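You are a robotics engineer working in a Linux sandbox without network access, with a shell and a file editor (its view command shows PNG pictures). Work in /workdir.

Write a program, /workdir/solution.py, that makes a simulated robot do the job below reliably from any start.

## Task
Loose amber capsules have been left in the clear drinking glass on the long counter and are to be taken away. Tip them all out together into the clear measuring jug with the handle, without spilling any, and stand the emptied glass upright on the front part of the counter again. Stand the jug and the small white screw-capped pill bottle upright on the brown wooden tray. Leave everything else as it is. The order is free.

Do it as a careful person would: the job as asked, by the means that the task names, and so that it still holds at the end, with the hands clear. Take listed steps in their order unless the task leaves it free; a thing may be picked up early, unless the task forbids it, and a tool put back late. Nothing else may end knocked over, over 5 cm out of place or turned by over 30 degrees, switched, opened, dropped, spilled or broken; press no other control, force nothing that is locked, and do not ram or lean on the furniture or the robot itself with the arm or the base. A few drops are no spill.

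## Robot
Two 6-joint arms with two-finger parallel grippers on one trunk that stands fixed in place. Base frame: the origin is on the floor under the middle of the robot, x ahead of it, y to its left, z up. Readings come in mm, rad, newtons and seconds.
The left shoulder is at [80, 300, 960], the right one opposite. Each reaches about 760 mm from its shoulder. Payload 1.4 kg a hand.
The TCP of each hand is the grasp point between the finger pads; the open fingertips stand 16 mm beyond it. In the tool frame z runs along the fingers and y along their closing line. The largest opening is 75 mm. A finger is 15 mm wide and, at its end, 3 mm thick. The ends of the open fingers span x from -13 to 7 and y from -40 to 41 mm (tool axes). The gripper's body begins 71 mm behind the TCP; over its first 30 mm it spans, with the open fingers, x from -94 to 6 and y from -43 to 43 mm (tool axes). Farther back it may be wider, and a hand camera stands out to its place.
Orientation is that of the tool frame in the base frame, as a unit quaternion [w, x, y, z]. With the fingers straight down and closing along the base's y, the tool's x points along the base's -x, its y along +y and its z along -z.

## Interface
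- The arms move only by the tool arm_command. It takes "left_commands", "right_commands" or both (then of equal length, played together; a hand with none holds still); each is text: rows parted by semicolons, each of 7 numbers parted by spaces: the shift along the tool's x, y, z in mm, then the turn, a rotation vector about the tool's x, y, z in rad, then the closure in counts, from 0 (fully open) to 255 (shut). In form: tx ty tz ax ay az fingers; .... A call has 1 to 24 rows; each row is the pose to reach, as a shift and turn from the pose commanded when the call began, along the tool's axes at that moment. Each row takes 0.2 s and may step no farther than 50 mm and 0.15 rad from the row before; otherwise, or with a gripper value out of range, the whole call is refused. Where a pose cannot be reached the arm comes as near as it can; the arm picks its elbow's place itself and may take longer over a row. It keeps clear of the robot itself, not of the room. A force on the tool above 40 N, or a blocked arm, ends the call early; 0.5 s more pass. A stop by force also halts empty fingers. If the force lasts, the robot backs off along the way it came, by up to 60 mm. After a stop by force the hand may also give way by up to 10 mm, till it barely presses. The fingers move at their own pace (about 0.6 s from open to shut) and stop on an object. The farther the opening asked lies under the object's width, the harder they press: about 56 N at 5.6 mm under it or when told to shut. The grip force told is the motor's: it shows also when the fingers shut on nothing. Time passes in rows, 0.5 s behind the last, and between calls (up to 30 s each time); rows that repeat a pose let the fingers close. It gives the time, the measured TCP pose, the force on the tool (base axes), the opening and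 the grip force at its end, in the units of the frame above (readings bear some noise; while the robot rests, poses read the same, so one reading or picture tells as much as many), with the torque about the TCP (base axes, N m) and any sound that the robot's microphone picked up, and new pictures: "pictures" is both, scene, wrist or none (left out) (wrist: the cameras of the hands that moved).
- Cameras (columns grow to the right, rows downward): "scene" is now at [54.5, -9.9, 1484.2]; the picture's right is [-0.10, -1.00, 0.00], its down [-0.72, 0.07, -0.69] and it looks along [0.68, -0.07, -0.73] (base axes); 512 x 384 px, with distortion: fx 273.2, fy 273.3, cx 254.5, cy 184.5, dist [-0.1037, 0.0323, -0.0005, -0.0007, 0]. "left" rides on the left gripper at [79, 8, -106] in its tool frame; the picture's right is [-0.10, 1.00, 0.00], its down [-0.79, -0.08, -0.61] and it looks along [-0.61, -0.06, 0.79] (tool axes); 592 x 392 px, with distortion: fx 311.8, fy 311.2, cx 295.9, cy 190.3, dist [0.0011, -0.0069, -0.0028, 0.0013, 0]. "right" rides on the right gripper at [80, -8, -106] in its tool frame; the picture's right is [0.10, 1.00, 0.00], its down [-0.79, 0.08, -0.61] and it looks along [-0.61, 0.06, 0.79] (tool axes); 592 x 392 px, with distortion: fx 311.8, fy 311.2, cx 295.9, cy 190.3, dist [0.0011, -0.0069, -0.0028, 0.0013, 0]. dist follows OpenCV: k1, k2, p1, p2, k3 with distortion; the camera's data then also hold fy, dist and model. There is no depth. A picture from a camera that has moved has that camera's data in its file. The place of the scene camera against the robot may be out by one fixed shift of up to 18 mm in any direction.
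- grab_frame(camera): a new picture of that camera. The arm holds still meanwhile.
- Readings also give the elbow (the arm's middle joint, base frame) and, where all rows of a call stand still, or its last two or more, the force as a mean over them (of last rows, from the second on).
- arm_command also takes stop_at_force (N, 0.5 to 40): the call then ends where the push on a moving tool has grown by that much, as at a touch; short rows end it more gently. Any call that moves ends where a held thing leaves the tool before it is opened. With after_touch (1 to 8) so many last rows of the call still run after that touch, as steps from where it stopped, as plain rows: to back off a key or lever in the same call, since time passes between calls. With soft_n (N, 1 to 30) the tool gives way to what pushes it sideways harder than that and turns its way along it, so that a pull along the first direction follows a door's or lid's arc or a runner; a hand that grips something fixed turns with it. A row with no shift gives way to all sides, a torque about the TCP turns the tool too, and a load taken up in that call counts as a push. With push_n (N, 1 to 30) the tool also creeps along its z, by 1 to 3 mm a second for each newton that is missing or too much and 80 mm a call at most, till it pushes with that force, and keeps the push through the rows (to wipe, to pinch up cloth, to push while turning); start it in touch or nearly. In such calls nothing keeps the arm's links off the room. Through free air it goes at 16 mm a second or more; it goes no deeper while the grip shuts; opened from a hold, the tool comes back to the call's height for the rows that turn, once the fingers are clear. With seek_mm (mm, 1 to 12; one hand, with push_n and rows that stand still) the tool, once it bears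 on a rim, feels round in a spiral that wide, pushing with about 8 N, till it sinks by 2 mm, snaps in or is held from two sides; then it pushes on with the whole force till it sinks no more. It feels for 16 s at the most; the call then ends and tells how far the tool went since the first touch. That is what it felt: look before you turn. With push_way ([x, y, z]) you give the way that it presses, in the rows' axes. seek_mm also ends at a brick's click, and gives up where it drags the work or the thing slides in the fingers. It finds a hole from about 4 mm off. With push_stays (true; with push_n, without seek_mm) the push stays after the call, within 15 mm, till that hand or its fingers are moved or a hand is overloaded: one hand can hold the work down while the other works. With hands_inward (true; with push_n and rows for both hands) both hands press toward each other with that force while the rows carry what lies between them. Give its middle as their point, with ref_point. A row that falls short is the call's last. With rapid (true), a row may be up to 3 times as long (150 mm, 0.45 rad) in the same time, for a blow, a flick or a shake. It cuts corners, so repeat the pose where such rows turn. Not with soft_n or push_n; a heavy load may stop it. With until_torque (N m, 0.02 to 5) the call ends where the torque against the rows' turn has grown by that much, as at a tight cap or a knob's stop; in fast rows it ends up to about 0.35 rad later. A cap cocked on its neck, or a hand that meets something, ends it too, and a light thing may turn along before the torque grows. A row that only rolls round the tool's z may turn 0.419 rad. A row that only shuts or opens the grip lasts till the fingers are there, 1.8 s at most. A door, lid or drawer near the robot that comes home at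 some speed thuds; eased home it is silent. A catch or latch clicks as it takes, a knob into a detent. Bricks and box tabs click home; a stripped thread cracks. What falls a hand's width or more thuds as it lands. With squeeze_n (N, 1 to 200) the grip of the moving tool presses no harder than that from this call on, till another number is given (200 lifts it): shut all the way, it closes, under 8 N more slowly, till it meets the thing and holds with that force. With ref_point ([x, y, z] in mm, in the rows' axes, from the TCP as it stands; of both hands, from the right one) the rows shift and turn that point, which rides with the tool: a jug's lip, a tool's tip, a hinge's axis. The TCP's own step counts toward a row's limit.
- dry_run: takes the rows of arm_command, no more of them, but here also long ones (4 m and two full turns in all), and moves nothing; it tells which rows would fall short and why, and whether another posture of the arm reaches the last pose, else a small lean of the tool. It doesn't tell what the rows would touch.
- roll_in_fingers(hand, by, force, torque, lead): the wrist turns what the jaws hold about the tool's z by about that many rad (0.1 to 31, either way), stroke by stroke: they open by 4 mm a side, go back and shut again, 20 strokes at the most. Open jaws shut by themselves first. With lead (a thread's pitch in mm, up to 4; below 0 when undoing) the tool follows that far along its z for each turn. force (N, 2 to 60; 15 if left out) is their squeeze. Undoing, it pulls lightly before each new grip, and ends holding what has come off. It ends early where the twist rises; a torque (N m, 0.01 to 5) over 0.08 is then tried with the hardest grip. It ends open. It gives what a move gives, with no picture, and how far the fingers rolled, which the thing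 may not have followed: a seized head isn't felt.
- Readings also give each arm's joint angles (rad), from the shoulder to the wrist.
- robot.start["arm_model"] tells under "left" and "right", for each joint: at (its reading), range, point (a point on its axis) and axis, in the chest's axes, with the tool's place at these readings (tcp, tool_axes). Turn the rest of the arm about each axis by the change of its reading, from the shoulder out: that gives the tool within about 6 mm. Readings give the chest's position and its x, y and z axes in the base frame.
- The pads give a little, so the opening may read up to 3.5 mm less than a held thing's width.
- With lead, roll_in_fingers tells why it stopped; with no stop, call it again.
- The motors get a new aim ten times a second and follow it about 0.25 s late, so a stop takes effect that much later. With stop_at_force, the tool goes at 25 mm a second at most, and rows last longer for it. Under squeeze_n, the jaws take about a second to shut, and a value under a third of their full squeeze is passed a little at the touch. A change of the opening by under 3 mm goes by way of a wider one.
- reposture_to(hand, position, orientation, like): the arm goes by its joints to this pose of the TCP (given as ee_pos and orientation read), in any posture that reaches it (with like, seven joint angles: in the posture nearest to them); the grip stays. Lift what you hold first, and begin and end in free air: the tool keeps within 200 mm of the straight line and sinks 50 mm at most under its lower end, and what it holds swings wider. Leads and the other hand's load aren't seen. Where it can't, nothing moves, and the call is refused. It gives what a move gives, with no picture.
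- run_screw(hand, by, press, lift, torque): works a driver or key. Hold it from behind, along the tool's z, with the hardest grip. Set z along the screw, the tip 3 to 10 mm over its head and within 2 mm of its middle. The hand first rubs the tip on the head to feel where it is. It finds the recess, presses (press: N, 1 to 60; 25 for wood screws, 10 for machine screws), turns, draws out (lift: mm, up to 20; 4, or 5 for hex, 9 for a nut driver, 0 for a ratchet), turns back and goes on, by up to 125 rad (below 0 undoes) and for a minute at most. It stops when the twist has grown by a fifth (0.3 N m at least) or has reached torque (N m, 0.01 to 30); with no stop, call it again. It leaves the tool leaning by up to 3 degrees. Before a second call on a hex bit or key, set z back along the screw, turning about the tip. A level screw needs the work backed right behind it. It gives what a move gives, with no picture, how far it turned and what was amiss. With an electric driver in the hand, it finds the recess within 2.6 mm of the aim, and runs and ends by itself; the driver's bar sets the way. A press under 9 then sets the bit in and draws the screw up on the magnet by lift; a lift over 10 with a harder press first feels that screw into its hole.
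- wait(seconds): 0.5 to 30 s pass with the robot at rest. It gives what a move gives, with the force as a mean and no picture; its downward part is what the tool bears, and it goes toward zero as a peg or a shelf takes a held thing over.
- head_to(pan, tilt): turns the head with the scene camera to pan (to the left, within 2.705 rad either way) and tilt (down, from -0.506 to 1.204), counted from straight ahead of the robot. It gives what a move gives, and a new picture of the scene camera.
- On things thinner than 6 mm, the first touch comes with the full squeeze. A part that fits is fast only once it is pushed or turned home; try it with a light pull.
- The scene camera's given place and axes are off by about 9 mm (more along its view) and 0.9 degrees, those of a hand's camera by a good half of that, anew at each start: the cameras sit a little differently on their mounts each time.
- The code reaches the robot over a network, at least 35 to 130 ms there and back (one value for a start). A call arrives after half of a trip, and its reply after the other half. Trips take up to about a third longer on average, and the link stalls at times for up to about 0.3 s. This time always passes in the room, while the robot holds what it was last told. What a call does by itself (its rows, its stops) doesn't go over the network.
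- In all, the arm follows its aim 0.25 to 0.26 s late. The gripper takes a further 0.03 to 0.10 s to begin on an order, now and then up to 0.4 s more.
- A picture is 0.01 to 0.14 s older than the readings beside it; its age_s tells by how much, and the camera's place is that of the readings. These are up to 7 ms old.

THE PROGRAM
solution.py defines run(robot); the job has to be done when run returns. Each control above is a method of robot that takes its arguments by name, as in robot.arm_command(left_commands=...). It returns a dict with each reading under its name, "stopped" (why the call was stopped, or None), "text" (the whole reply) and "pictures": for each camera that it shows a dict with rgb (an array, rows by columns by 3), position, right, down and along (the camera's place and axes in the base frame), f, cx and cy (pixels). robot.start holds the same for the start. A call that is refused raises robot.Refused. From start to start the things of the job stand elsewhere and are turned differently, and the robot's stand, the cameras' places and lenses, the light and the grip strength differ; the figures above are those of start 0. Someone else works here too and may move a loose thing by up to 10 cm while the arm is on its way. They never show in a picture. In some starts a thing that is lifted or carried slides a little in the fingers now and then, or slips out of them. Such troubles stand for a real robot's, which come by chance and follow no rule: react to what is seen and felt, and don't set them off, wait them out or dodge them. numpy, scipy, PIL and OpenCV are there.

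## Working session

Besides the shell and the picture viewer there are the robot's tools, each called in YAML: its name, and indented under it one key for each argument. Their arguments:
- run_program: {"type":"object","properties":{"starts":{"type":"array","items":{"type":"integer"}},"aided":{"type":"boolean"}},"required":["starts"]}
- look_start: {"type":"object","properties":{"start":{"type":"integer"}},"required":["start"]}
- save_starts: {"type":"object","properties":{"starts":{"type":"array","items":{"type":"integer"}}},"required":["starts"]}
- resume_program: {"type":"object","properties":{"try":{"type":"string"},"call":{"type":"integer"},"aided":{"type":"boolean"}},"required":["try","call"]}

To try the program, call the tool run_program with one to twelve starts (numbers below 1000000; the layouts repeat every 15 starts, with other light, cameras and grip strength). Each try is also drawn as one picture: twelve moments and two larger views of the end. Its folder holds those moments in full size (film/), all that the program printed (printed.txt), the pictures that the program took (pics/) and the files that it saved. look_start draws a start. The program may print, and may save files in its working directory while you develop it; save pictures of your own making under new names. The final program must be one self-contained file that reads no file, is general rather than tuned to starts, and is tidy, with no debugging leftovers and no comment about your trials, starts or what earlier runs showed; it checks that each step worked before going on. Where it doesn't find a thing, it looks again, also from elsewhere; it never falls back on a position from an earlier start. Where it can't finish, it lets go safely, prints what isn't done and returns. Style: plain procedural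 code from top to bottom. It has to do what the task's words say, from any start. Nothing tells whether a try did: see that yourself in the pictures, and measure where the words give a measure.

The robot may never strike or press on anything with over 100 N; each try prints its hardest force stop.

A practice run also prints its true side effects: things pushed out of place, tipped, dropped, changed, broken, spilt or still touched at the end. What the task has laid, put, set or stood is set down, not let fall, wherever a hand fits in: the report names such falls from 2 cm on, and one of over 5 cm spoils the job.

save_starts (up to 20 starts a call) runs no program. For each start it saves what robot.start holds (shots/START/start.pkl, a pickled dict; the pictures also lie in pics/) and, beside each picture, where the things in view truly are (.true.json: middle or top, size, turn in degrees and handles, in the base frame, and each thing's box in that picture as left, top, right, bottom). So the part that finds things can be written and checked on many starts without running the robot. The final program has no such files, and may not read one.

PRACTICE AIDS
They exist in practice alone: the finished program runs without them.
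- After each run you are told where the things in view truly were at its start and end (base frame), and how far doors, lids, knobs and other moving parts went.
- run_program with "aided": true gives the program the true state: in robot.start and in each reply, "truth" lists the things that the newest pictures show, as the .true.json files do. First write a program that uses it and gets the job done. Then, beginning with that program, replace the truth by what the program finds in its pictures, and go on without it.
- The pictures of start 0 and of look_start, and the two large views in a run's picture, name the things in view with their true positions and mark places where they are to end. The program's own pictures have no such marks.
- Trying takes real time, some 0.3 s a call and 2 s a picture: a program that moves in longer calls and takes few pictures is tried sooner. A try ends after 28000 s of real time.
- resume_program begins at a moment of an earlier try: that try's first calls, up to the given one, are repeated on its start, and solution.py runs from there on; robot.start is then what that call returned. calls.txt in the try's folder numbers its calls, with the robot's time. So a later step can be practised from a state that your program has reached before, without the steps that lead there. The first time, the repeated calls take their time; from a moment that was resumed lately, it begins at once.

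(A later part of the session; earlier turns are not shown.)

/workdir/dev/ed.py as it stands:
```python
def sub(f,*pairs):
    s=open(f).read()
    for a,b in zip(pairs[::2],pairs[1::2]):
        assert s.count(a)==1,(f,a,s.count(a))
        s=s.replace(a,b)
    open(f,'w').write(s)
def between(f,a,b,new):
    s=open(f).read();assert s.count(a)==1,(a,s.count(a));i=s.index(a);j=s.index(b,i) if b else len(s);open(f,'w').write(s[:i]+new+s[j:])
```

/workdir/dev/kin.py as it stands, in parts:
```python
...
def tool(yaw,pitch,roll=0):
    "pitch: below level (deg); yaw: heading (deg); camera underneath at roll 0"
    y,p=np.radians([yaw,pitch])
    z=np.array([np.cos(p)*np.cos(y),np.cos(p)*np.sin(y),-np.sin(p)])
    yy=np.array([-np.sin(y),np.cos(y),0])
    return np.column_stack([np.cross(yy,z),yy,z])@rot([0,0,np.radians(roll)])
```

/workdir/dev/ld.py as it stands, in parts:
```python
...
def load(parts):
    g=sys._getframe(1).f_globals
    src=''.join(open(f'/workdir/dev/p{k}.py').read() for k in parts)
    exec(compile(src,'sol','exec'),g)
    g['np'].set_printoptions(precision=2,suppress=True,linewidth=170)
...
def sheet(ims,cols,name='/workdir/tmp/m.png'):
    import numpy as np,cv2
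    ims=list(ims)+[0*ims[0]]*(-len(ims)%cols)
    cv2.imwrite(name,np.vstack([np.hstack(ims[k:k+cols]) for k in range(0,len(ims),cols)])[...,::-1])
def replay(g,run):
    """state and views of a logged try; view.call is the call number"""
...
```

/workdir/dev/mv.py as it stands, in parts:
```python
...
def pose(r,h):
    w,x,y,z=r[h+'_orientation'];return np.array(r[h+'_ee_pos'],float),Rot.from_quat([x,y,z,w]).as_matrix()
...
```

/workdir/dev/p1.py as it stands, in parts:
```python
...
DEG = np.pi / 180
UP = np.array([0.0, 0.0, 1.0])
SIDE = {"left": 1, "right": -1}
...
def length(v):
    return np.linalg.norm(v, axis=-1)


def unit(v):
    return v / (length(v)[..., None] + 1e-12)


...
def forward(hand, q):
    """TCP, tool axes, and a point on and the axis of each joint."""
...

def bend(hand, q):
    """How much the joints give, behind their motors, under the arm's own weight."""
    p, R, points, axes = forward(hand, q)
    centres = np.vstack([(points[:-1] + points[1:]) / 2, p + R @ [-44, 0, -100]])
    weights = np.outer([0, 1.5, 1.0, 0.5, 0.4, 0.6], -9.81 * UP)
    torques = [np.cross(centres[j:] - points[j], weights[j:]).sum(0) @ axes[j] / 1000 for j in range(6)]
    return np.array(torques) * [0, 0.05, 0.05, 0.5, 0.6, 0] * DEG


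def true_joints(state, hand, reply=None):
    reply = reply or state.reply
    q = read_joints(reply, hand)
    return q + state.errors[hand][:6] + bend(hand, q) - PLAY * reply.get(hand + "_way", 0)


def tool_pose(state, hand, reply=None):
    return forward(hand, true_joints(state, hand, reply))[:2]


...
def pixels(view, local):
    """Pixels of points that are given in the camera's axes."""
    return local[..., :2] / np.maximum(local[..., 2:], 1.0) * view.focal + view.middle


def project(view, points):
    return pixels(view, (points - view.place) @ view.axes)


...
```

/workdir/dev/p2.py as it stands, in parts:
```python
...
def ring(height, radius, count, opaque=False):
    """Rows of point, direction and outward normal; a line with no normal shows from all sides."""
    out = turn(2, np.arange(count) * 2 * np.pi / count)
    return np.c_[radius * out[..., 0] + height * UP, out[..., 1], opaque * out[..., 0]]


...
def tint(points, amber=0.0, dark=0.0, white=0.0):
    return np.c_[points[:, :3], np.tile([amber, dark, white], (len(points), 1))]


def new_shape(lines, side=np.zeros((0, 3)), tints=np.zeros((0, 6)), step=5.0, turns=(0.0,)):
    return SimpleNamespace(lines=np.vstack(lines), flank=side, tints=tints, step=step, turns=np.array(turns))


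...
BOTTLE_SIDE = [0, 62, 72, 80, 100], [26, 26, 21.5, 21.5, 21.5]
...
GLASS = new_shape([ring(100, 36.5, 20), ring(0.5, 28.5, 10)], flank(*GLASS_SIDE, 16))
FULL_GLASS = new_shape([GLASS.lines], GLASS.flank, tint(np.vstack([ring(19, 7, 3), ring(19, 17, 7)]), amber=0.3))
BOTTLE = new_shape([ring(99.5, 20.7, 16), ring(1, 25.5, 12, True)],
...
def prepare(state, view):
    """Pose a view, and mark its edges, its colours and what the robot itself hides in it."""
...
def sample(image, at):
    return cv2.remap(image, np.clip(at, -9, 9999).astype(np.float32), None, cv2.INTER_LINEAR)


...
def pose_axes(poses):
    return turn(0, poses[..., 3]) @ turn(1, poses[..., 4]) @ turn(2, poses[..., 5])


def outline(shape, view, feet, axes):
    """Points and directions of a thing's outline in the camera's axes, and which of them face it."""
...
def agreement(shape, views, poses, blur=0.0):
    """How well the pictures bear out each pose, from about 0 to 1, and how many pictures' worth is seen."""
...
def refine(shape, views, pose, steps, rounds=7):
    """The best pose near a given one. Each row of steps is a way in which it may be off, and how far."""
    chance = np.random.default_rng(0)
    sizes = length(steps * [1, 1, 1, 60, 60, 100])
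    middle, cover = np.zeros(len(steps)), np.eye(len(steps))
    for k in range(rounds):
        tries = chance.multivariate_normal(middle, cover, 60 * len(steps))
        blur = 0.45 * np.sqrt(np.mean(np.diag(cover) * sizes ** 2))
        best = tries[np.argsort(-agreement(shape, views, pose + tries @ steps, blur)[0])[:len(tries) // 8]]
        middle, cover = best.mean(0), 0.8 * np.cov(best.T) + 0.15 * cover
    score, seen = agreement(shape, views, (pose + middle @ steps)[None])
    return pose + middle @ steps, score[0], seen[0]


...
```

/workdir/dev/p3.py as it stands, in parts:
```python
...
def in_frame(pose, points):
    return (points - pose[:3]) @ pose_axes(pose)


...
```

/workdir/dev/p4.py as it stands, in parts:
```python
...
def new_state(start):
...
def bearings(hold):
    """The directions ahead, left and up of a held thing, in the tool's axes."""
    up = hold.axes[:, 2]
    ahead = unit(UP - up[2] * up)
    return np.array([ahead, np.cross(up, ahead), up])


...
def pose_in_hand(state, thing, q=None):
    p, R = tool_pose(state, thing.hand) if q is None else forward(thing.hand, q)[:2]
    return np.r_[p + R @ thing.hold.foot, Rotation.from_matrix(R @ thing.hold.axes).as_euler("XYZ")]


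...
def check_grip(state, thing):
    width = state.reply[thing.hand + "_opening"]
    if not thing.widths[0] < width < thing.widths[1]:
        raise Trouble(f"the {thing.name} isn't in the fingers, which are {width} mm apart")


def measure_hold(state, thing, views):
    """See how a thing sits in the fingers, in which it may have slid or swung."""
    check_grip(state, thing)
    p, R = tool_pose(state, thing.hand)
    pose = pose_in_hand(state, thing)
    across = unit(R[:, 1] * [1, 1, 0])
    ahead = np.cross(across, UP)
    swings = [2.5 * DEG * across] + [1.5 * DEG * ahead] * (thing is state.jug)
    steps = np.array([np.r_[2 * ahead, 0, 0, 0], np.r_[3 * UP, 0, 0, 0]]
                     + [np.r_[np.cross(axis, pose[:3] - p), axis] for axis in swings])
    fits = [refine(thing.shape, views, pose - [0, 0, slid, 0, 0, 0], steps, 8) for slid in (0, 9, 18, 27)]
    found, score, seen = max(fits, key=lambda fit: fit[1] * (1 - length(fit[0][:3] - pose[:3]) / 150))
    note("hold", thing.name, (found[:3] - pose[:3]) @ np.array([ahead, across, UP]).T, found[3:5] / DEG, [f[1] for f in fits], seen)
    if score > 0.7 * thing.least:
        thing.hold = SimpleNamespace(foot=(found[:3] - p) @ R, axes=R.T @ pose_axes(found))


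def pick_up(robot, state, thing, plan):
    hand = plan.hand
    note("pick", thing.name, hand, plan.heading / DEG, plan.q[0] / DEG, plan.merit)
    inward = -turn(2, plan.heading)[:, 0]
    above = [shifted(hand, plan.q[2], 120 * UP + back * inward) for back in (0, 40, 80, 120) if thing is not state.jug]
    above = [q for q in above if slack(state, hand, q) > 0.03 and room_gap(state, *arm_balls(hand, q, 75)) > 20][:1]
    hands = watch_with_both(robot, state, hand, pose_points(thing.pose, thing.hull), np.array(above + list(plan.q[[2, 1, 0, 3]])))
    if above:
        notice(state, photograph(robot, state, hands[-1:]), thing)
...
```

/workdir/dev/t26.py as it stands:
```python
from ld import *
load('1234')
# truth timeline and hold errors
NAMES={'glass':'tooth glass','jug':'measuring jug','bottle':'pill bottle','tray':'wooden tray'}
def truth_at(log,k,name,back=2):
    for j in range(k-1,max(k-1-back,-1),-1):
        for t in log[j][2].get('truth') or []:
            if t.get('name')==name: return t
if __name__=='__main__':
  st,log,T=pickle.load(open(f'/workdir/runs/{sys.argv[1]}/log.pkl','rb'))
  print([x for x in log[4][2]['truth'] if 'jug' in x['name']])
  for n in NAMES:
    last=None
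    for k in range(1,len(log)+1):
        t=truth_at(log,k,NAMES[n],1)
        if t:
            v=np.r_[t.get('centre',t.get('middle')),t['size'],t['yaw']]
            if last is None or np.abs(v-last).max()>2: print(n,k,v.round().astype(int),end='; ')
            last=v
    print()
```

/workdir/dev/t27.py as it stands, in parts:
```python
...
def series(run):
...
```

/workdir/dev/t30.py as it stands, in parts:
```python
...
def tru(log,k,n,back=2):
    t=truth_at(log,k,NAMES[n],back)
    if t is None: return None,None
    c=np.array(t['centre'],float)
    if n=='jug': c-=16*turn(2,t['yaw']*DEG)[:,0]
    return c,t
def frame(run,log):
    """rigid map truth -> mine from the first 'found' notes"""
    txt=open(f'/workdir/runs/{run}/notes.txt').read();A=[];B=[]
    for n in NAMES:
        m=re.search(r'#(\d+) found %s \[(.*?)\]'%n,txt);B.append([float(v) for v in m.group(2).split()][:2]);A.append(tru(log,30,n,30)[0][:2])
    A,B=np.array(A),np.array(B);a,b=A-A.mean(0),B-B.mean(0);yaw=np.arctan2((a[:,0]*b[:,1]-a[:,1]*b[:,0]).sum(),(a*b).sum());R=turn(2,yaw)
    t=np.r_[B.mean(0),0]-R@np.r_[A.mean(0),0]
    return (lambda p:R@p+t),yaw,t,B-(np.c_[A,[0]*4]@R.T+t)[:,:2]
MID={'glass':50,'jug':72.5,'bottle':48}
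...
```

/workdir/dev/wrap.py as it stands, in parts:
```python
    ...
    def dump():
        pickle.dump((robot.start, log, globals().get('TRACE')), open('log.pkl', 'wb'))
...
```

```bash
cd /workdir/dev; cat > t34.py <<'E'
from t27 import *
np.set_printoptions(precision=2,suppress=True,linewidth=200,floatmode='fixed',sign=' ')
for run,ks in (('008_start5',(77,78,79,80)),):
    st,log,T=pickle.load(open(f'/workdir/runs/{run}/log.pkl','rb'));D=series(run)
    for k in ks:
        n,kw,r=log[k-1];print(k,{a:str(b)[-130:] for a,b in kw.items()},r['left_ee_pos'],r['left_wrist_force'],r['left_moment'])
    print(log[79][2]['text'][:1500])
    for d in D['left']:
        if 76<=d['k']<=90: print(d['k'],d['op'],len(d['aims']),'aim',d['aims'][-1]/DEG,'lag',(d['q']-d['aims'][-1])/DEG)
D=pickle.load(open('../tmp/ser.pkl','rb'))
for run in D:
  for h in SIDE:
    L=D[run][h]
    for a,b in zip(L,L[1:]):
        if a['cl']>200 and b['cl']<200: print(run,h,b['k'],'lag before',(a['q']-a['aims'][-1])/DEG,'after',(b['q']-b['aims'][-1])/DEG,b['bad'])
E
python3 t34.py 2>&1 | cut -c1-330 | grep -v -E '^(right_|chest|left_(el|or|jo))' | head -70
```

```text
77 {'left_commands': '7.0710 -0.0001 0.0088 0.0000 255;34.4348 0.1775 18.2936 -0.0001 0.0088 0.0000 255;34.4348 0.1775 18.2936 -0.0001 0.0088 0.0000 255'} [517.5, 259.0, 904.9] [-0.6, -0.8, 0.4] [0.06, 0.13, 0.0]
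78 {'left_commands': '2.5544 -0.0769 -0.3100 0.0009 0.0060 0.0014 255;2.5544 -0.0769 -0.3100 0.0009 0.0060 0.0014 255'} [516.0, 259.4, 903.0] [-0.4, 0.0, 0.6] [0.06, 0.13, 0.01]
79 {'left_commands': '4 7.4841 -0.0000 0.0001 0.0000 255;12.8299 0.0541 8.0240 -0.0000 0.0001 0.0000 255;12.8299 0.0541 8.0240 -0.0000 0.0001 0.0000 255'} [517.0, 259.1, 888.1] [1.8, -0.6, 0.6] [0.02, 0.12, 0.01]
80 {'left_commands': '.0000 0.0000 0.0000 0.0000 0.0000 0.0000 0;0.0000 0.0000 0.0000 0.0000 0.0000 0.0000 0;0.0000 0.0000 0.0000 0.0000 0.0000 0.0000 0'} [516.5, 258.6, 887.7] [0.8, -0.1, 0.3] [-0.01, -0.01, -0.02]
time_s: 183.5
left_ee_pos: [516.5, 258.6, 887.7]
left_wrist_force: [0.8, -0.1, 0.3]
left_mean force: [-0.05, -0.15, 0.09]
left_moment: [-0.01, -0.01, -0.02]
left_opening: 74.9
left_grasp_force: 0.1
left hand out of reach, approached as far as the arm can: row 1 (row 1: the arm can't take that pose from this posture; short by 0.0 mm and 0.07 rad)
left joints allow a turn about the tool's z of: [2.094, -2.094]
76 68.7 2 aim [-5.06  8.29 29.82 -7.43  0.07 -0.33] lag [-0.16  0.19  0.91  3.31  0.51  0.33]
77 68.7 8 aim [ -5.06  12.32  34.61 -15.75   0.08  -0.33] lag [-0.16  0.17  0.06  3.55  0.11  0.15]
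78 68.7 2 aim [ -5.06  12.32  34.86 -15.66   0.02  -0.25] lag [-0.16  0.17  0.21  3.17  0.16  0.07]
79 68.7 8 aim [ -5.06  14.39  36.39 -19.25   0.02  -0.25] lag [-0.04  0.34  0.12  3.03  0.16  0.07]
80 74.9 5 aim [ -5.06  14.39  36.39 -19.25   0.02  -0.25] lag [-0.16  0.34  0.12  3.15  0.16  0.07]
87 74.9 17 aim [-15.37  25.81 -36.89  78.41 -22.93 -55.19] lag [  0.59   5.19 -12.72   6.39   0.25   0.59]
008_start0 left 143 lag before [-0.14 -0.55 -0.01  1.44  0.27  0.23] after [-0.14 -0.55  0.17  0.40  0.27  0.23] False
008_start0 right 75 lag before [ 0.15 -0.17  0.40  2.73  0.49 -0.27] after [ 0.03 -0.17  0.29  1.30  0.55 -0.27] False
008_start0 right 108 lag before [ 0.18 -0.13 -0.08  1.83  0.17 -0.04] after [ 0.18 -0.01 -0.08  1.43 -0.00  0.07] False
008_start3 left 74 lag before [ 0.00  0.13  0.37  2.94 -0.19 -0.22] after [-0.11  0.13  0.26  1.05 -0.19 -0.22] False
008_start3 left 138 lag before [ 0.06 -0.52 -0.15  1.44 -0.39 -0.18] after [-0.06 -0.52  0.08  0.47 -0.28 -0.18] False
008_start3 right 104 lag before [ 0.05 -0.15 -0.61  2.23 -0.29 -0.09] after [-0.06 -0.15 -0.39  0.80 -0.18 -0.09] False
008_start3 right 171 lag before [ 0.02 -0.47 -0.58  1.64  0.10  0.26] after [ 0.02 -0.47 -0.41  0.84  0.10  0.26] False
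008_start4 left 71 lag before [-0.06  0.04  0.13  3.45  0.02  0.22] after [ 0.00  0.04  0.13  0.81 -0.10  0.22] False
008_start4 right 101 lag before [ 0.11  0.04  0.07  2.06 -0.67 -0.65] after [ 0.11  0.04  0.07  0.57 -0.27 -0.47] False
008_start5 left 80 lag before [-0.04  0.34  0.12  3.03  0.16  0.07] after [-0.16  0.34  0.12  3.15  0.16  0.07] True
008_start5 right 180 lag before [-0.24 -3.28 -3.20 -2.79 -0.01 -0.24] after [-0.07 -0.36 -0.79 -0.33  0.28 -0.06] False
008_start7 left 76 lag before [-0.10 -0.10  0.33  2.62  0.36  0.33] after [-0.10 -0.10  0.33  0.95  0.36  0.22] False
008_start7 left 215 lag before [-0.10 -0.16 -0.02  1.98 -0.01  0.52] after [-0.10 -0.16 -0.02  0.49 -0.01  0.35] False
008_start7 right 114 lag before [-0.88 -3.77 -3.08 -3.19  2.27  1.91] after [-0.08 -0.44 -0.22 -0.27  0.21  0.36] False
008_start8 left 75 lag before [-0.20  0.04  0.09  3.46  0.02  0.38] after [-0.15  0.04  0.09  0.99  0.02  0.09] False
008_start8 left 162 lag before [-0.08 -0.53  0.02  1.29 -0.49  0.46] after [-0.08 -0.53  0.31  0.38 -0.20  0.06] False
008_start8 right 122 lag before [-0.11 -0.38 -0.47  1.63  0.00 -0.12] after [-0.11 -0.38 -0.47  0.88  0.11 -0.23] False
007_start4 left 51 lag before [-0.06  0.17  0.27  3.30  0.01  0.21] after [-0.11  0.17  0.27  0.84  0.01  0.32] False
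007_start4 left 81 lag before [-0.03  0.13  0.15  3.56  0.16 -0.03] after [-0.03  0.13  0.27  0.75  0.16 -0.09] False
007_start4 left 109 lag before [-0.10  0.16  0.61  2.96  0.17 -0.04] after [-0.10  0.16  0.61  0.90  0.17 -0.04] False
007_start4 left 136 lag before [ 0.07  0.03  0.47  3.19 -0.05 -0.09] after [ 0.07  0.03  0.47  1.19  0.13 -0.09] False
007_start4 left 165 lag before [ 0.11  0.16  0.52  3.02 -0.15  0.21] after [ 0.05  0.16  0.52  1.07 -0.15  0.32] False
007_start4 left 193 lag before [-0.08  0.06  0.50  3.41  0.08 -0.26] after [-0.08  0.06  0.50  0.89  0.08 -0.38] False
007_start4 left 223 lag before [ 0.08  0.13  0.29  3.65 -0.23 -0.14] after [ 0.13  0.13  0.29  1.08 -0.06 -0.14] False
006_start1 left 102 lag before [-0.13 -0.16  0.13  2.54  0.04  0.29] after [-0.13 -0.05  0.13  1.22  0.04  0.29] False
006_start1 left 200 lag before [ 0.05 -0.44 -0.67  1.11 -0.37 -0.22] after [ 0.05 -0.44 -0.78  1.11 -0.37 -0.22] False
006_start1 right 150 lag before [ 0.21  0.04 -0.75  2.92  0.48  0.56] after [ 0.10  0.04 -0.86  2.97  0.71  0.56] False
```

```bash
cd /workdir/dev; cat > t35.py <<'E'
from t30 import *
ims=[]
for run in ('008_start0','008_start3','008_start7'):
    S,V,log=replay(globals(),run);T=pickle.load(open(f'/workdir/runs/{run}/log.pkl','rb'))[2]
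    for name in sys.argv[1].split(','):
        h=[h for h in T['holds'] if h['name']==name][0]
        v=[v for v in V if v.call<=h['call'] and v.hand==h['hand']][-1];prepare(S,v)
        th=getattr(S,name);th.hand=h['hand'];S.reply=v.reply
        im=cv2.resize(v.rgb,None,fx=1.5,fy=1.5,interpolation=cv2.INTER_CUBIC)
        for key,col in (('before',(255,0,0)),('after',(0,0,255))):
            th.hold=SimpleNamespace(**h[key]);pose=pose_in_hand(S,th)
            P,_,ok=outline(th.shape,v,pose[None,:3],pose_axes(pose[None]))
            for p in pixels(v,P[0][ok[0]]): cv2.circle(im,tuple(np.clip((p+.5)*1.5*8-4,-1e6,1e6).astype(int)),12,col,-1,cv2.LINE_AA,3)
        ims.append(im[::-1,::-1][:,220:668].copy())
    del log,V
sheet(ims,3)
E
python3 t35.py glass
```

```text
(no output)
```

View /workdir/tmp/m.png

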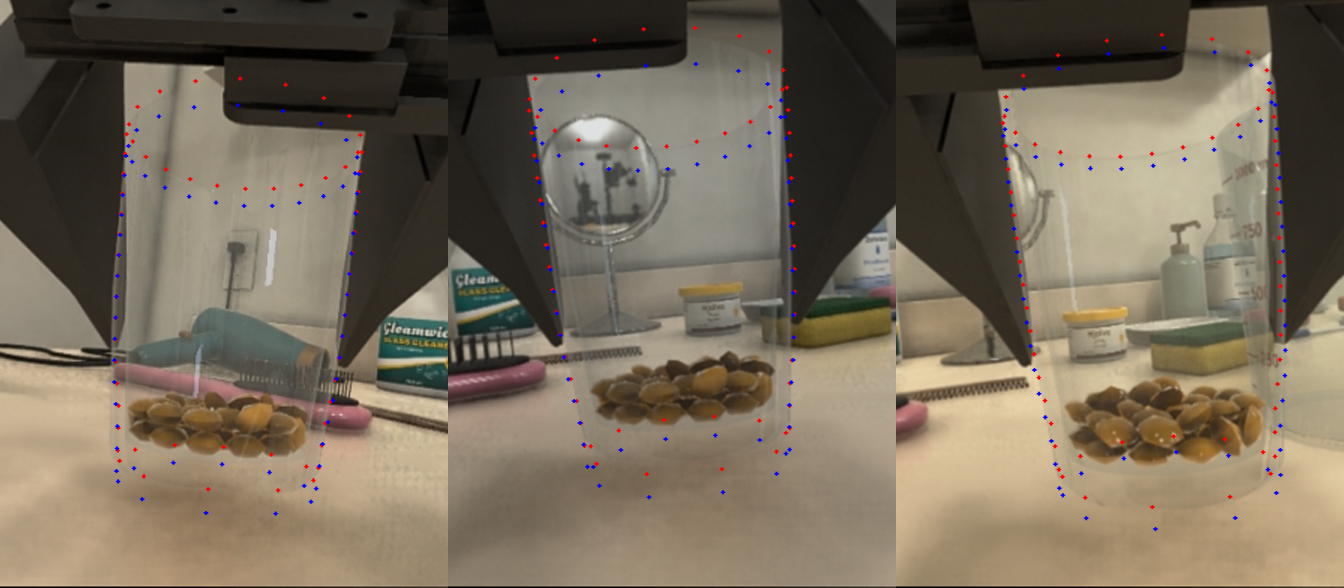

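```bash
cd /workdir/dev; cat > mkcases.py <<'E'
from t30 import *
# cases of hold measurement with the truth, saved small
out=[]
for run in sys.argv[2:]:
    S,V,log=replay(globals(),run);T=pickle.load(open(f'/workdir/runs/{run}/log.pkl','rb'))[2];f,yaw,t,res=frame(run,log)
    seen=0
    for h in T['holds']:
        if run=='008_start4' and h['call']>140: continue
        views=[v for v in V if v.call<=h['call']][-h['n']:]
        c,tt=tru(log,h['call'],h['name']);tc,ttr=tru(log,h['call'],'tray',400)
        for v in views: v.reply={k:x for k,x in v.reply.items() if k not in('truth','text')}
        out.append(dict(run=run,errors=S.errors,mounts=S.mounts,counter=S.counter,views=views,centre=f(c),tilt=tt['tilt'],tray=f(tc),tray_yaw=ttr['yaw']*DEG+yaw,**h))
    del log,V
pickle.dump(out,open(sys.argv[1],'wb'));print(len(out))
E
python3 mkcases.py ../tmp/cases1.pkl 008_start0 008_start3 008_start4 008_start5 008_start7 008_start8
python3 t35.py jug,bottle; python3 - <<'E'
import cv2
im=cv2.imread('/workdir/tmp/m.png');cv2.imwrite('/workdir/tmp/m.png',cv2.resize(im,None,fx=.8,fy=.8,interpolation=cv2.INTER_AREA))
E
```

```text
46
```

View /workdir/tmp/m.png

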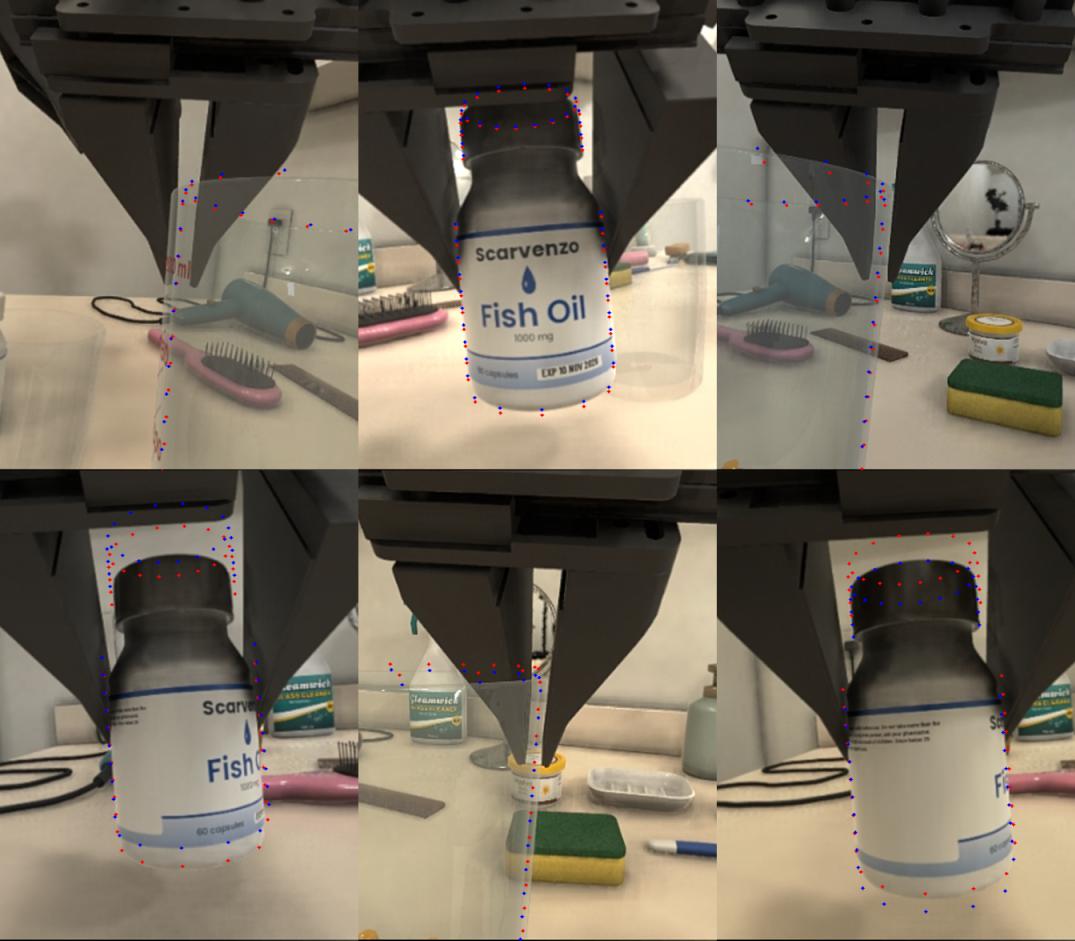

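```bash
cd /workdir/dev; for k in 1 2 3 4; do cp p$k.py p$k.bak; done; python3 - <<'E'
from ed import *
between('p1.py','def bend(hand, q):','def true_joints','''def weight_torques(hand, q, centres, weights):
    """Torques about the joints (N m) from weights (N) on the links behind them, the last on the tool."""
    points, axes = forward(hand, q)[2:]
    levers = np.cross(centres - points[:, None], -UP) @ axes[..., None]
    return np.triu(levers[..., 0] / 1000) @ np.array(weights, float)


def own_torques(hand, q):
    p, R, points = forward(hand, q)[:3]
    centres = np.vstack([(points[:-1] + points[1:]) / 2, p + R @ [-44, 0, -100]])
    return weight_torques(hand, q, centres, [0, 14.7, 9.8, 4.9, 3.9, 5.9])


def bend(hand, q):
    """How much the joints give, behind their motors, under the arm's own weight."""
    return own_torques(hand, q) * [0, 0.05, 0.05, 0.5, 0.6, 0] * DEG


''')
sub('p2.py','''        best = tries[np.argsort(-agreement(shape, views, pose + tries @ steps, blur)[0])[:len(tries) // 8]]
''','''        merit = agreement(shape, views, pose + tries @ steps, blur)[0] * np.exp(-0.01 * length(tries) ** 2)
        best = tries[np.argsort(-merit)[:len(tries) // 8]]
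''')
E
python3 - <<'E'
import sys;sys.path.insert(0,'/workdir/dev')
from ld import *
load('1');q=np.array([.2,.3,.1,.4,.5,.6]);print(bend('left',q)/DEG)
exec(open('/workdir/dev/p1.bak').read());print(bend('left',q)/DEG)
E
cat > t36.py <<'E'
from t30 import *
def cases(files):
    C=[c for f in files for c in pickle.load(open(f,'rb'))];first={};last=None
    for c in C:
        if (c['run'],c['name'],c['hand'])!=last: nominal=c['before']
        last=(c['run'],c['name'],c['hand']);c['nominal']=nominal
    return C
st0=pickle.load(open('/workdir/shots/0/start.pkl','rb'))
def setup(c):
    S=new_state(st0);S.errors=c['errors'];S.mounts=c['mounts'];S.counter=c['counter'];S.reply=c['views'][-1].reply
    th=getattr(S,c['name']);th.hand=c['hand'];th.hold=SimpleNamespace(**c['nominal']);th.width=S.reply[c['hand']+'_opening']
    if c['name']=='glass' and not c['full']: th.shape=GLASS
    return S,th,[prepare(S,SimpleNamespace(**vars(v))) for v in c['views']]
def err(S,th,c):
    p,R=tool_pose(S,th.hand);B=R@bearings(SimpleNamespace(**c['nominal'])).T
    return (p+R@(th.hold.foot+th.hold.axes[:,2]*MID[th.name])-c['centre'])@B
def tilt(S,th): return np.degrees(np.arccos((tool_pose(S,th.hand)[1]@th.hold.axes)[2,2]))
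def note(*a): NOTES.append(a)
NOTES=[]
if __name__=='__main__':
  for c in cases(sys.argv[2:]):
    if c['name'] not in sys.argv[1]: continue
    S,th,views=setup(c);e0=err(S,th,c);out=[];B=bearings(th.hold)
    for off in ([0,0,0],[-9,0,0],[0,0,12],[-5,0,25]):
        th.hold=SimpleNamespace(foot=c['nominal']['foot']+np.array(off)@B,axes=c['nominal']['axes']);NOTES.clear()
        measure_hold(S,th,views);e=err(S,th,c);out.append('%5.1f %5.1f t%2.0f (%.2f %.2f)'%(e[0],e[2],tilt(S,th),*NOTES[-1][-2:]))
    print(c['run'][-3:],'%3d'%c['call'],c['name'][0],'F' if c['full'] else ' ','%5.1f %5.1f t%2d |'%(e0[0],e0[2],c['tilt']),' | '.join(out))
E
python3 - <<'E'
import sys;sys.path.insert(0,'/workdir/dev')
from ed import *
between('/workdir/dev/p4.py','def measure_hold(','def pick_up(','''def measure_hold(state, thing, views):
    """See whether a thing has slid or swung in the fingers, and if so how it sits now."""
    check_grip(state, thing)
    p, R = tool_pose(state, thing.hand)
    pose = pose_in_hand(state, thing)
    across = unit(R[:, 1] * [1, 1, 0])
    ahead = np.cross(across, UP)
    swings = [2.5 * DEG * across] + [1.5 * DEG * ahead] * (thing is state.jug)
    steps = np.array([np.r_[4 * ahead, 0, 0, 0], np.r_[4 * UP, 0, 0, 0]]
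                     + [np.r_[np.cross(axis, pose[:3] - p), axis] for axis in swings])
    as_it_was = refine(thing.shape, views, pose, 0.25 * steps, 3)[1]
    above_fingers = thing.posts[0][2] - in_frame(pose, p)[2]
    fits = [refine(thing.shape, views, pose - [0, 0, slid, 0, 0, 0], steps, 8) for slid in np.arange(0, above_fingers + 8, 11)]
    found, score, seen = max(fits, key=lambda fit: fit[1] * (1 - length(fit[0][:3] - pose[:3]) / 300))
    note("hold", thing.name, (found[:3] - pose[:3]) @ np.array([ahead, across, UP]).T, found[3:5] / DEG, seen, as_it_was, score)
    if score > max(0.7 * thing.least, 1.2 * as_it_was):
        thing.hold = SimpleNamespace(foot=(found[:3] - p) @ R, axes=R.T @ pose_axes(found))


''')
sub('/workdir/dev/p2.py','''FULL_GLASS = new_shape([GLASS.lines], GLASS.flank, tint(np.vstack([ring(19, 7, 3), ring(19, 17, 7)]), amber=0.3))''',
'''FULL_GLASS = new_shape([ring(100, 36.5, 20), ring(0.5, 28.5, 10, True), ring(13, 25, 10, True)], GLASS.flank,
                       tint(np.vstack([ring(19, 7, 3), ring(19, 17, 7)]), amber=0.3))''')
E
time python3 t36.py glass,jug,bottle ../tmp/cases1.pkl
```

```text
[ 0.    0.41  0.29  0.44 -0.08 -0.  ]
[ 0.    0.41  0.29  0.44 -0.08 -0.  ]Traceback (most recent call last):
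  File "/workdir/dev/t36.py", line 26, in <module>
    measure_hold(S,th,views);e=err(S,th,c);out.append('%5.1f %5.1f t%2.0f (%.2f %.2f)'%(e[0],e[2],tilt(S,th),*NOTES[-1][-2:]))
    ~~~~~~~~~~~~^^^^^^^^^^^^
  File "sol", line 1080, in measure_hold
NameError: name 'note' is not defined. Did you mean: 'None'?

real	0m1.622s
user	0m1.699s
sys	0m0.132s
```

```bash
cd /workdir/dev; sed -i "s/^NOTES=\[\]/NOTES=[];G=measure_hold.__globals__;G['note']=note/" t36.py; time python3 t36.py glass,jug,bottle ../tmp/cases1.pkl
```

```text
rt0  45 g F  -1.2  -0.9 t 5 |  -1.2  -0.9 t 5 (0.32 0.37) |  -7.0  -5.3 t 6 (0.26 0.33) |   0.8  -6.2 t 5 (0.13 0.37) |   0.8  -6.2 t 5 (0.14 0.37)
rt0  51 g F   1.0  -2.9 t 5 |   1.0  -2.9 t 4 (0.34 0.34) |  -6.4  -6.6 t 5 (0.24 0.32) |   1.1  -3.8 t 5 (0.11 0.34) |   1.1  -3.8 t 5 (0.06 0.34)
rt0  68 g    -1.5  -1.4 t 1 |  -1.5  -1.4 t 1 (0.14 0.16) |  -5.3   0.1 t 1 (0.10 0.14) |   0.8  -2.3 t 1 (0.07 0.17) |   0.9  -2.4 t 1 (0.06 0.17)
rt0  96 j     2.1  -3.3 t 2 |  -3.4  -3.9 t 3 (0.17 0.21) |  -6.9  -3.3 t 3 (0.18 0.20) |  -3.1  -3.6 t 3 (0.12 0.20) |  -3.4  -3.1 t 3 (0.12 0.20)
rt0 100 j     2.7  -2.7 t 2 |   0.2  -4.7 t 2 (0.14 0.17) |  -0.1  -5.1 t 2 (0.11 0.18) |  -0.0  -4.5 t 2 (0.08 0.17) |  -0.2  -5.3 t 2 (0.07 0.18)
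rt0 130 b     0.3  -2.9 t 2 |   0.3  -2.9 t 2 (0.28 0.33) |  -1.1   0.3 t 3 (0.14 0.33) |  -1.1   0.3 t 3 (0.20 0.33) |  -1.1   0.3 t 4 (0.11 0.33)
rt0 136 b     2.8  -3.4 t 1 |   0.4   0.6 t 4 (0.21 0.31) |   0.4   0.6 t 4 (0.15 0.31) |   2.8   8.6 t 1 (0.29 0.31) |  -0.2   5.5 t 1 (0.18 0.30)
rt3  43 g F  -2.2  -3.6 t 5 |  -2.2  -3.6 t 5 (0.38 0.43) |   1.5 -10.4 t 6 (0.26 0.43) |   1.5 -10.4 t 6 (0.16 0.43) |   1.4 -10.3 t 6 (0.17 0.43)
rt3  50 g F  -3.9  -3.2 t 5 |  -3.9  -3.2 t 4 (0.33 0.34) |  -3.1  -6.5 t 2 (0.25 0.33) |  -0.4  -3.8 t 5 (0.11 0.34) |  -3.0  -6.4 t 2 (-0.01 0.34)
rt3  69 g    -7.4  -4.8 t 5 |  -3.8  -0.4 t 5 (0.10 0.13) |  -6.9  -5.9 t 1 (0.03 0.10) |   0.1  -1.2 t 3 (0.10 0.17) |  -3.2   7.3 t 3 (0.02 0.14)
rt3  93 j     3.9  -3.2 t 2 |  -0.9  -2.6 t 2 (0.10 0.23) |  -0.9  -2.2 t 3 (0.16 0.23) |  -0.9  -2.1 t 3 (0.13 0.23) |  -1.0  -1.1 t 3 (0.12 0.23)
rt3  97 j     5.1  -3.4 t 2 |  -0.5  -1.7 t 3 (0.13 0.22) |  -0.1  -2.4 t 2 (0.14 0.20) |  -0.4  -1.8 t 3 (0.13 0.21) |  -0.0  -2.7 t 2 (0.14 0.21)
rt3 124 b    -3.2   2.2 t 3 |   1.1  -4.5 t 4 (0.20 0.24) |  -9.3   5.6 t 1 (0.16 0.23) |  -6.9  17.2 t 0 (0.17 0.24) |  -6.6  17.1 t 0 (0.11 0.25)
rt3 132 b    -2.7   1.7 t 2 |  -2.7   1.7 t 1 (0.22 0.23) |  -1.8 -22.1 t 2 (0.08 0.25) |  -2.7  13.7 t 1 (0.22 0.22) |  -2.4  15.1 t 0 (0.10 0.22)
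rt3 159 b     3.0  -2.0 t 3 |   3.0  -2.0 t 2 (0.26 0.28) |   0.3   2.2 t 1 (0.18 0.28) |   1.1   2.7 t 4 (0.23 0.28) |   1.0   2.7 t 3 (0.12 0.28)
rt3 164 b     7.4   0.5 t 0 |   5.3  -2.2 t 0 (0.20 0.29) |   5.3  -2.2 t 0 (0.22 0.29) |   5.3  -2.2 t 0 (0.23 0.29) |   5.3  -2.2 t 0 (0.06 0.29)
rt4  43 g F  -3.6  -2.6 t 5 |  -3.6  -2.6 t 5 (0.34 0.38) |  -3.5  -5.5 t 7 (0.30 0.37) |   0.1  -5.6 t 6 (0.14 0.38) |  -0.0  -5.6 t 6 (0.15 0.38)
rt4  49 g F  -1.7  -0.9 t 6 |  -1.7  -0.9 t 6 (0.36 0.39) | -10.7  -0.9 t 6 (0.33 0.39) |  -2.6  -3.4 t 5 (0.12 0.39) |  -2.5  -3.4 t 5 (0.01 0.40)
rt4  66 g   -13.0  -5.0 t 3 |  -2.2  -0.6 t 3 (0.05 0.15) |  -2.2  -0.6 t 3 (0.03 0.15) |  -2.4  -0.7 t 3 (0.05 0.15) |  -5.2  -4.5 t 1 (0.04 0.11)
rt4  91 j     2.5   0.7 t 2 |  -2.3  -1.8 t 3 (0.14 0.20) |  -2.0  -1.9 t 3 (0.12 0.21) |  -2.4  -1.8 t 3 (0.10 0.20) |  -2.2  -1.8 t 3 (0.13 0.20)
rt4  95 j     2.3  -0.1 t 2 |   2.3  -0.1 t 2 (0.21 0.24) |   0.2 -15.7 t 3 (0.13 0.23) |   0.3 -16.2 t 3 (0.13 0.24) |   0.5 -16.2 t 3 (0.10 0.24)
rt4 129 b    -1.3   3.6 t 2 |  -1.3   3.6 t 1 (0.27 0.29) |  -4.5   5.0 t 2 (0.13 0.28) |  -2.4   8.7 t 1 (0.22 0.30) |  -2.5   8.6 t 1 (0.12 0.30)
rt4 137 b    -6.0  56.0 t 7 |  -7.6  -0.3 t 3 (0.08 0.17) |  -7.7  -3.8 t 1 (0.05 0.14) |  -6.5  -4.1 t 1 (0.06 0.16) |  -7.5  -0.4 t 3 (0.08 0.17)
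rt5  50 g F  -1.4  -0.6 t 5 |  -2.0  -6.5 t 5 (0.33 0.39) |  -2.0  -6.5 t 5 (0.23 0.39) |  -1.8  -6.5 t 5 (0.18 0.40) |  -1.9  -6.6 t 5 (0.06 0.40)
rt5  56 g F  -0.8  -0.7 t 5 |  -1.2  -5.7 t 7 (0.30 0.38) |  -1.5  -5.5 t 7 (0.25 0.38) |  -1.0  -5.6 t 7 (0.12 0.39) |  -0.8  -5.7 t 7 (0.03 0.39)
rt5  74 g    -2.9  -1.2 t 2 |  -2.9  -1.2 t 2 (0.18 0.19) |  -5.2  -6.1 t 2 (0.13 0.19) |  -5.3  -6.5 t 2 (0.12 0.19) |  -3.5  21.0 t 2 (0.13 0.18)
rt5 107 j     3.0   0.3 t 2 |   3.0   0.3 t 3 (0.15 0.17) |  -0.3  -0.8 t 3 (0.14 0.17) |  -0.4  -0.6 t 3 (0.11 0.17) |  -0.4  -0.7 t 3 (0.10 0.17)
rt5 113 j     2.3   1.0 t 2 |   2.3   1.0 t 3 (0.19 0.22) |  -0.3  -1.1 t 2 (0.13 0.22) |  -0.4  -1.3 t 2 (0.13 0.22) |  -0.4  -2.2 t 3 (0.11 0.22)
rt5 130 j    -1.9  -0.5 t 5 |  -0.6  -7.9 t 6 (0.16 0.23) |  -0.5  -8.1 t 6 (0.09 0.23) |  -1.6   4.8 t 6 (0.12 0.23) |  -1.7   5.7 t 6 (0.09 0.22)
rt5 147 j    -1.9   2.5 t 8 |  -1.6   5.0 t 8 (0.17 0.21) |  -1.5   5.2 t 8 (0.09 0.22) |  -1.5   6.2 t 8 (0.12 0.22) |  -1.6   4.9 t 9 (0.08 0.23)
rt5 165 j    -2.2   1.8 t 8 |   1.2  -8.3 t 7 (0.15 0.23) |   1.3  -8.3 t 7 (0.08 0.24) |   0.4  -1.3 t 9 (0.11 0.24) |   1.3  -8.3 t 7 (0.07 0.24)
rt7  45 g F   2.0  -2.1 t 4 |   2.0  -2.1 t 4 (0.34 0.39) |  -7.0  -2.1 t 4 (0.33 0.39) |   0.2  -6.2 t 6 (0.25 0.39) |   0.2  -6.1 t 6 (0.15 0.38)
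rt7  51 g F   2.6  -2.2 t 3 |   2.6  -2.2 t 3 (0.28 0.28) |  -6.4  -2.2 t 3 (0.27 0.32) |   0.5  -4.2 t 2 (0.15 0.29) |   0.5  -4.3 t 2 (0.08 0.29)
rt7  69 g     0.8  -3.4 t 1 |   0.8  -3.4 t 1 (0.18 0.18) |  -1.3  -3.2 t 1 (0.07 0.18) |  -1.5  -3.2 t 1 (0.13 0.18) |  -2.2  -2.9 t 1 (0.12 0.19)
rt7  94 j    -1.0   1.4 t 2 |  -1.0   1.4 t 3 (0.19 0.20) |  -1.3  -7.6 t 3 (0.10 0.19) |  -1.8  -0.7 t 3 (0.14 0.21) |  -1.8  -0.7 t 3 (0.10 0.20)
rt7  99 j    -0.9   1.4 t 1 |  -0.9   1.4 t 2 (0.19 0.20) |   0.0  -2.1 t 1 (0.09 0.19) |  -1.0  -0.8 t 2 (0.11 0.20) |  -0.9  -0.9 t 2 (0.08 0.20)
rt7 199 b    -2.7   0.5 t 2 |  -2.7   0.5 t 2 (0.26 0.31) |  -1.6   8.8 t 1 (0.12 0.31) |  -2.7  12.5 t 2 (0.30 0.31) |  -1.6   8.8 t 1 (0.11 0.31)
rt7 206 b    -0.8   2.4 t 2 |  -0.8   2.4 t 2 (0.30 0.35) |  -2.1   7.5 t 2 (0.17 0.35) |  -0.8  14.4 t 2 (0.30 0.35) |  -2.2   7.6 t 2 (0.14 0.34)
rt8  44 g F  -6.0  11.0 t 1 |  -3.4   2.5 t 1 (0.14 0.40) |  -3.5   2.6 t 1 (0.16 0.40) |  -3.4   2.5 t 1 (0.06 0.40) |  -3.6   2.6 t 1 (0.06 0.40)
rt8  50 g F  -8.8   9.8 t 5 |  -1.6  -4.2 t 6 (0.12 0.36) |  -1.6  -4.1 t 6 (0.09 0.36) |  -1.6  -4.1 t 6 (0.06 0.36) |  -1.6  -4.2 t 6 (0.00 0.36)
rt8  69 g    -5.3   9.9 t 2 |  -4.3  -1.7 t 1 (0.09 0.15) |  -4.4  -1.7 t 1 (0.09 0.15) |  -4.3  -1.5 t 1 (0.09 0.15) | -10.5  11.7 t 1 (0.11 0.15)
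rt8  97 j     1.7   2.3 t 3 |   1.7   2.3 t 3 (0.18 0.18) |   2.5  -0.3 t 1 (0.05 0.18) |   2.8  -3.8 t 2 (0.13 0.18) |   1.3   1.7 t 4 (0.11 0.18)
rt8 102 j    -6.7   3.0 t 1 |  -6.8  -3.3 t 2 (0.12 0.17) |  -2.1 -24.2 t 1 (0.05 0.20) |  -2.1 -24.1 t 1 (0.12 0.19) |  -1.9 -25.3 t 1 (0.08 0.21)
rt8 115 j    -5.9   3.2 t 3 |  -6.2   4.0 t 3 (0.07 0.19) |  -6.5   4.0 t 3 (0.08 0.19) |  -6.3   4.5 t 4 (0.09 0.19) |  -7.0   4.8 t 3 (0.09 0.19)
rt8 148 b    -3.5  -1.4 t 3 |   2.0 -40.3 t 1 (0.15 0.26) |  -6.2   2.9 t 2 (0.07 0.25) |  -3.5  10.6 t 3 (0.20 0.23) |  -7.6  18.6 t 2 (0.13 0.23)
rt8 155 b    -8.2  -2.6 t 3 |  -0.3   3.1 t 2 (0.12 0.32) |  -0.7   4.1 t 2 (0.05 0.31) |  -0.4   9.7 t 2 (0.13 0.33) |  -0.4   9.7 t 2 (0.09 0.32)
real	1m43.430s
user	1m43.222s
sys	0m0.372s
```

```bash
cd /workdir/dev; cat > t37.py <<'E'
from t36 import *
ims=[]
for c in cases(['../tmp/cases1.pkl']):
    if c['name']!='bottle' or (c['run'][-1],c['call']) not in (('0',130),('3',159),('7',199),('8',148),('4',137),('4',129)): continue
    S,th,views=setup(c);pose=pose_in_hand(S,th);pose[:3]=c['centre']-48*pose_axes(pose)[:,2]
    col=[]
    for v in views:
        d=unit((v.place-pose[:3])*[1,1,0]);s=np.cross(UP,d);a,z=np.meshgrid(np.arange(-36,36,1/3),np.arange(110,-10,-1/3))
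        r=np.interp(z,*BOTTLE_SIDE);P=pose[:3]+z[...,None]*pose_axes(pose)[:,2]+a[...,None]*s+np.sqrt(np.maximum(r*r-a*a,0))[...,None]*d
        im=sample(v.rgb,project(v,P)).copy()
        for k in range(0,101,10): im[(110-k)*3,:12]=(255,0,0);cv2.putText(im,str(k),(13,(110-k)*3+3),0,.3,(255,0,0))
        col.append(im)
    ims.append(np.vstack(col))
sheet(ims,6)
E
python3 t37.py
```

```text
(no output)
```

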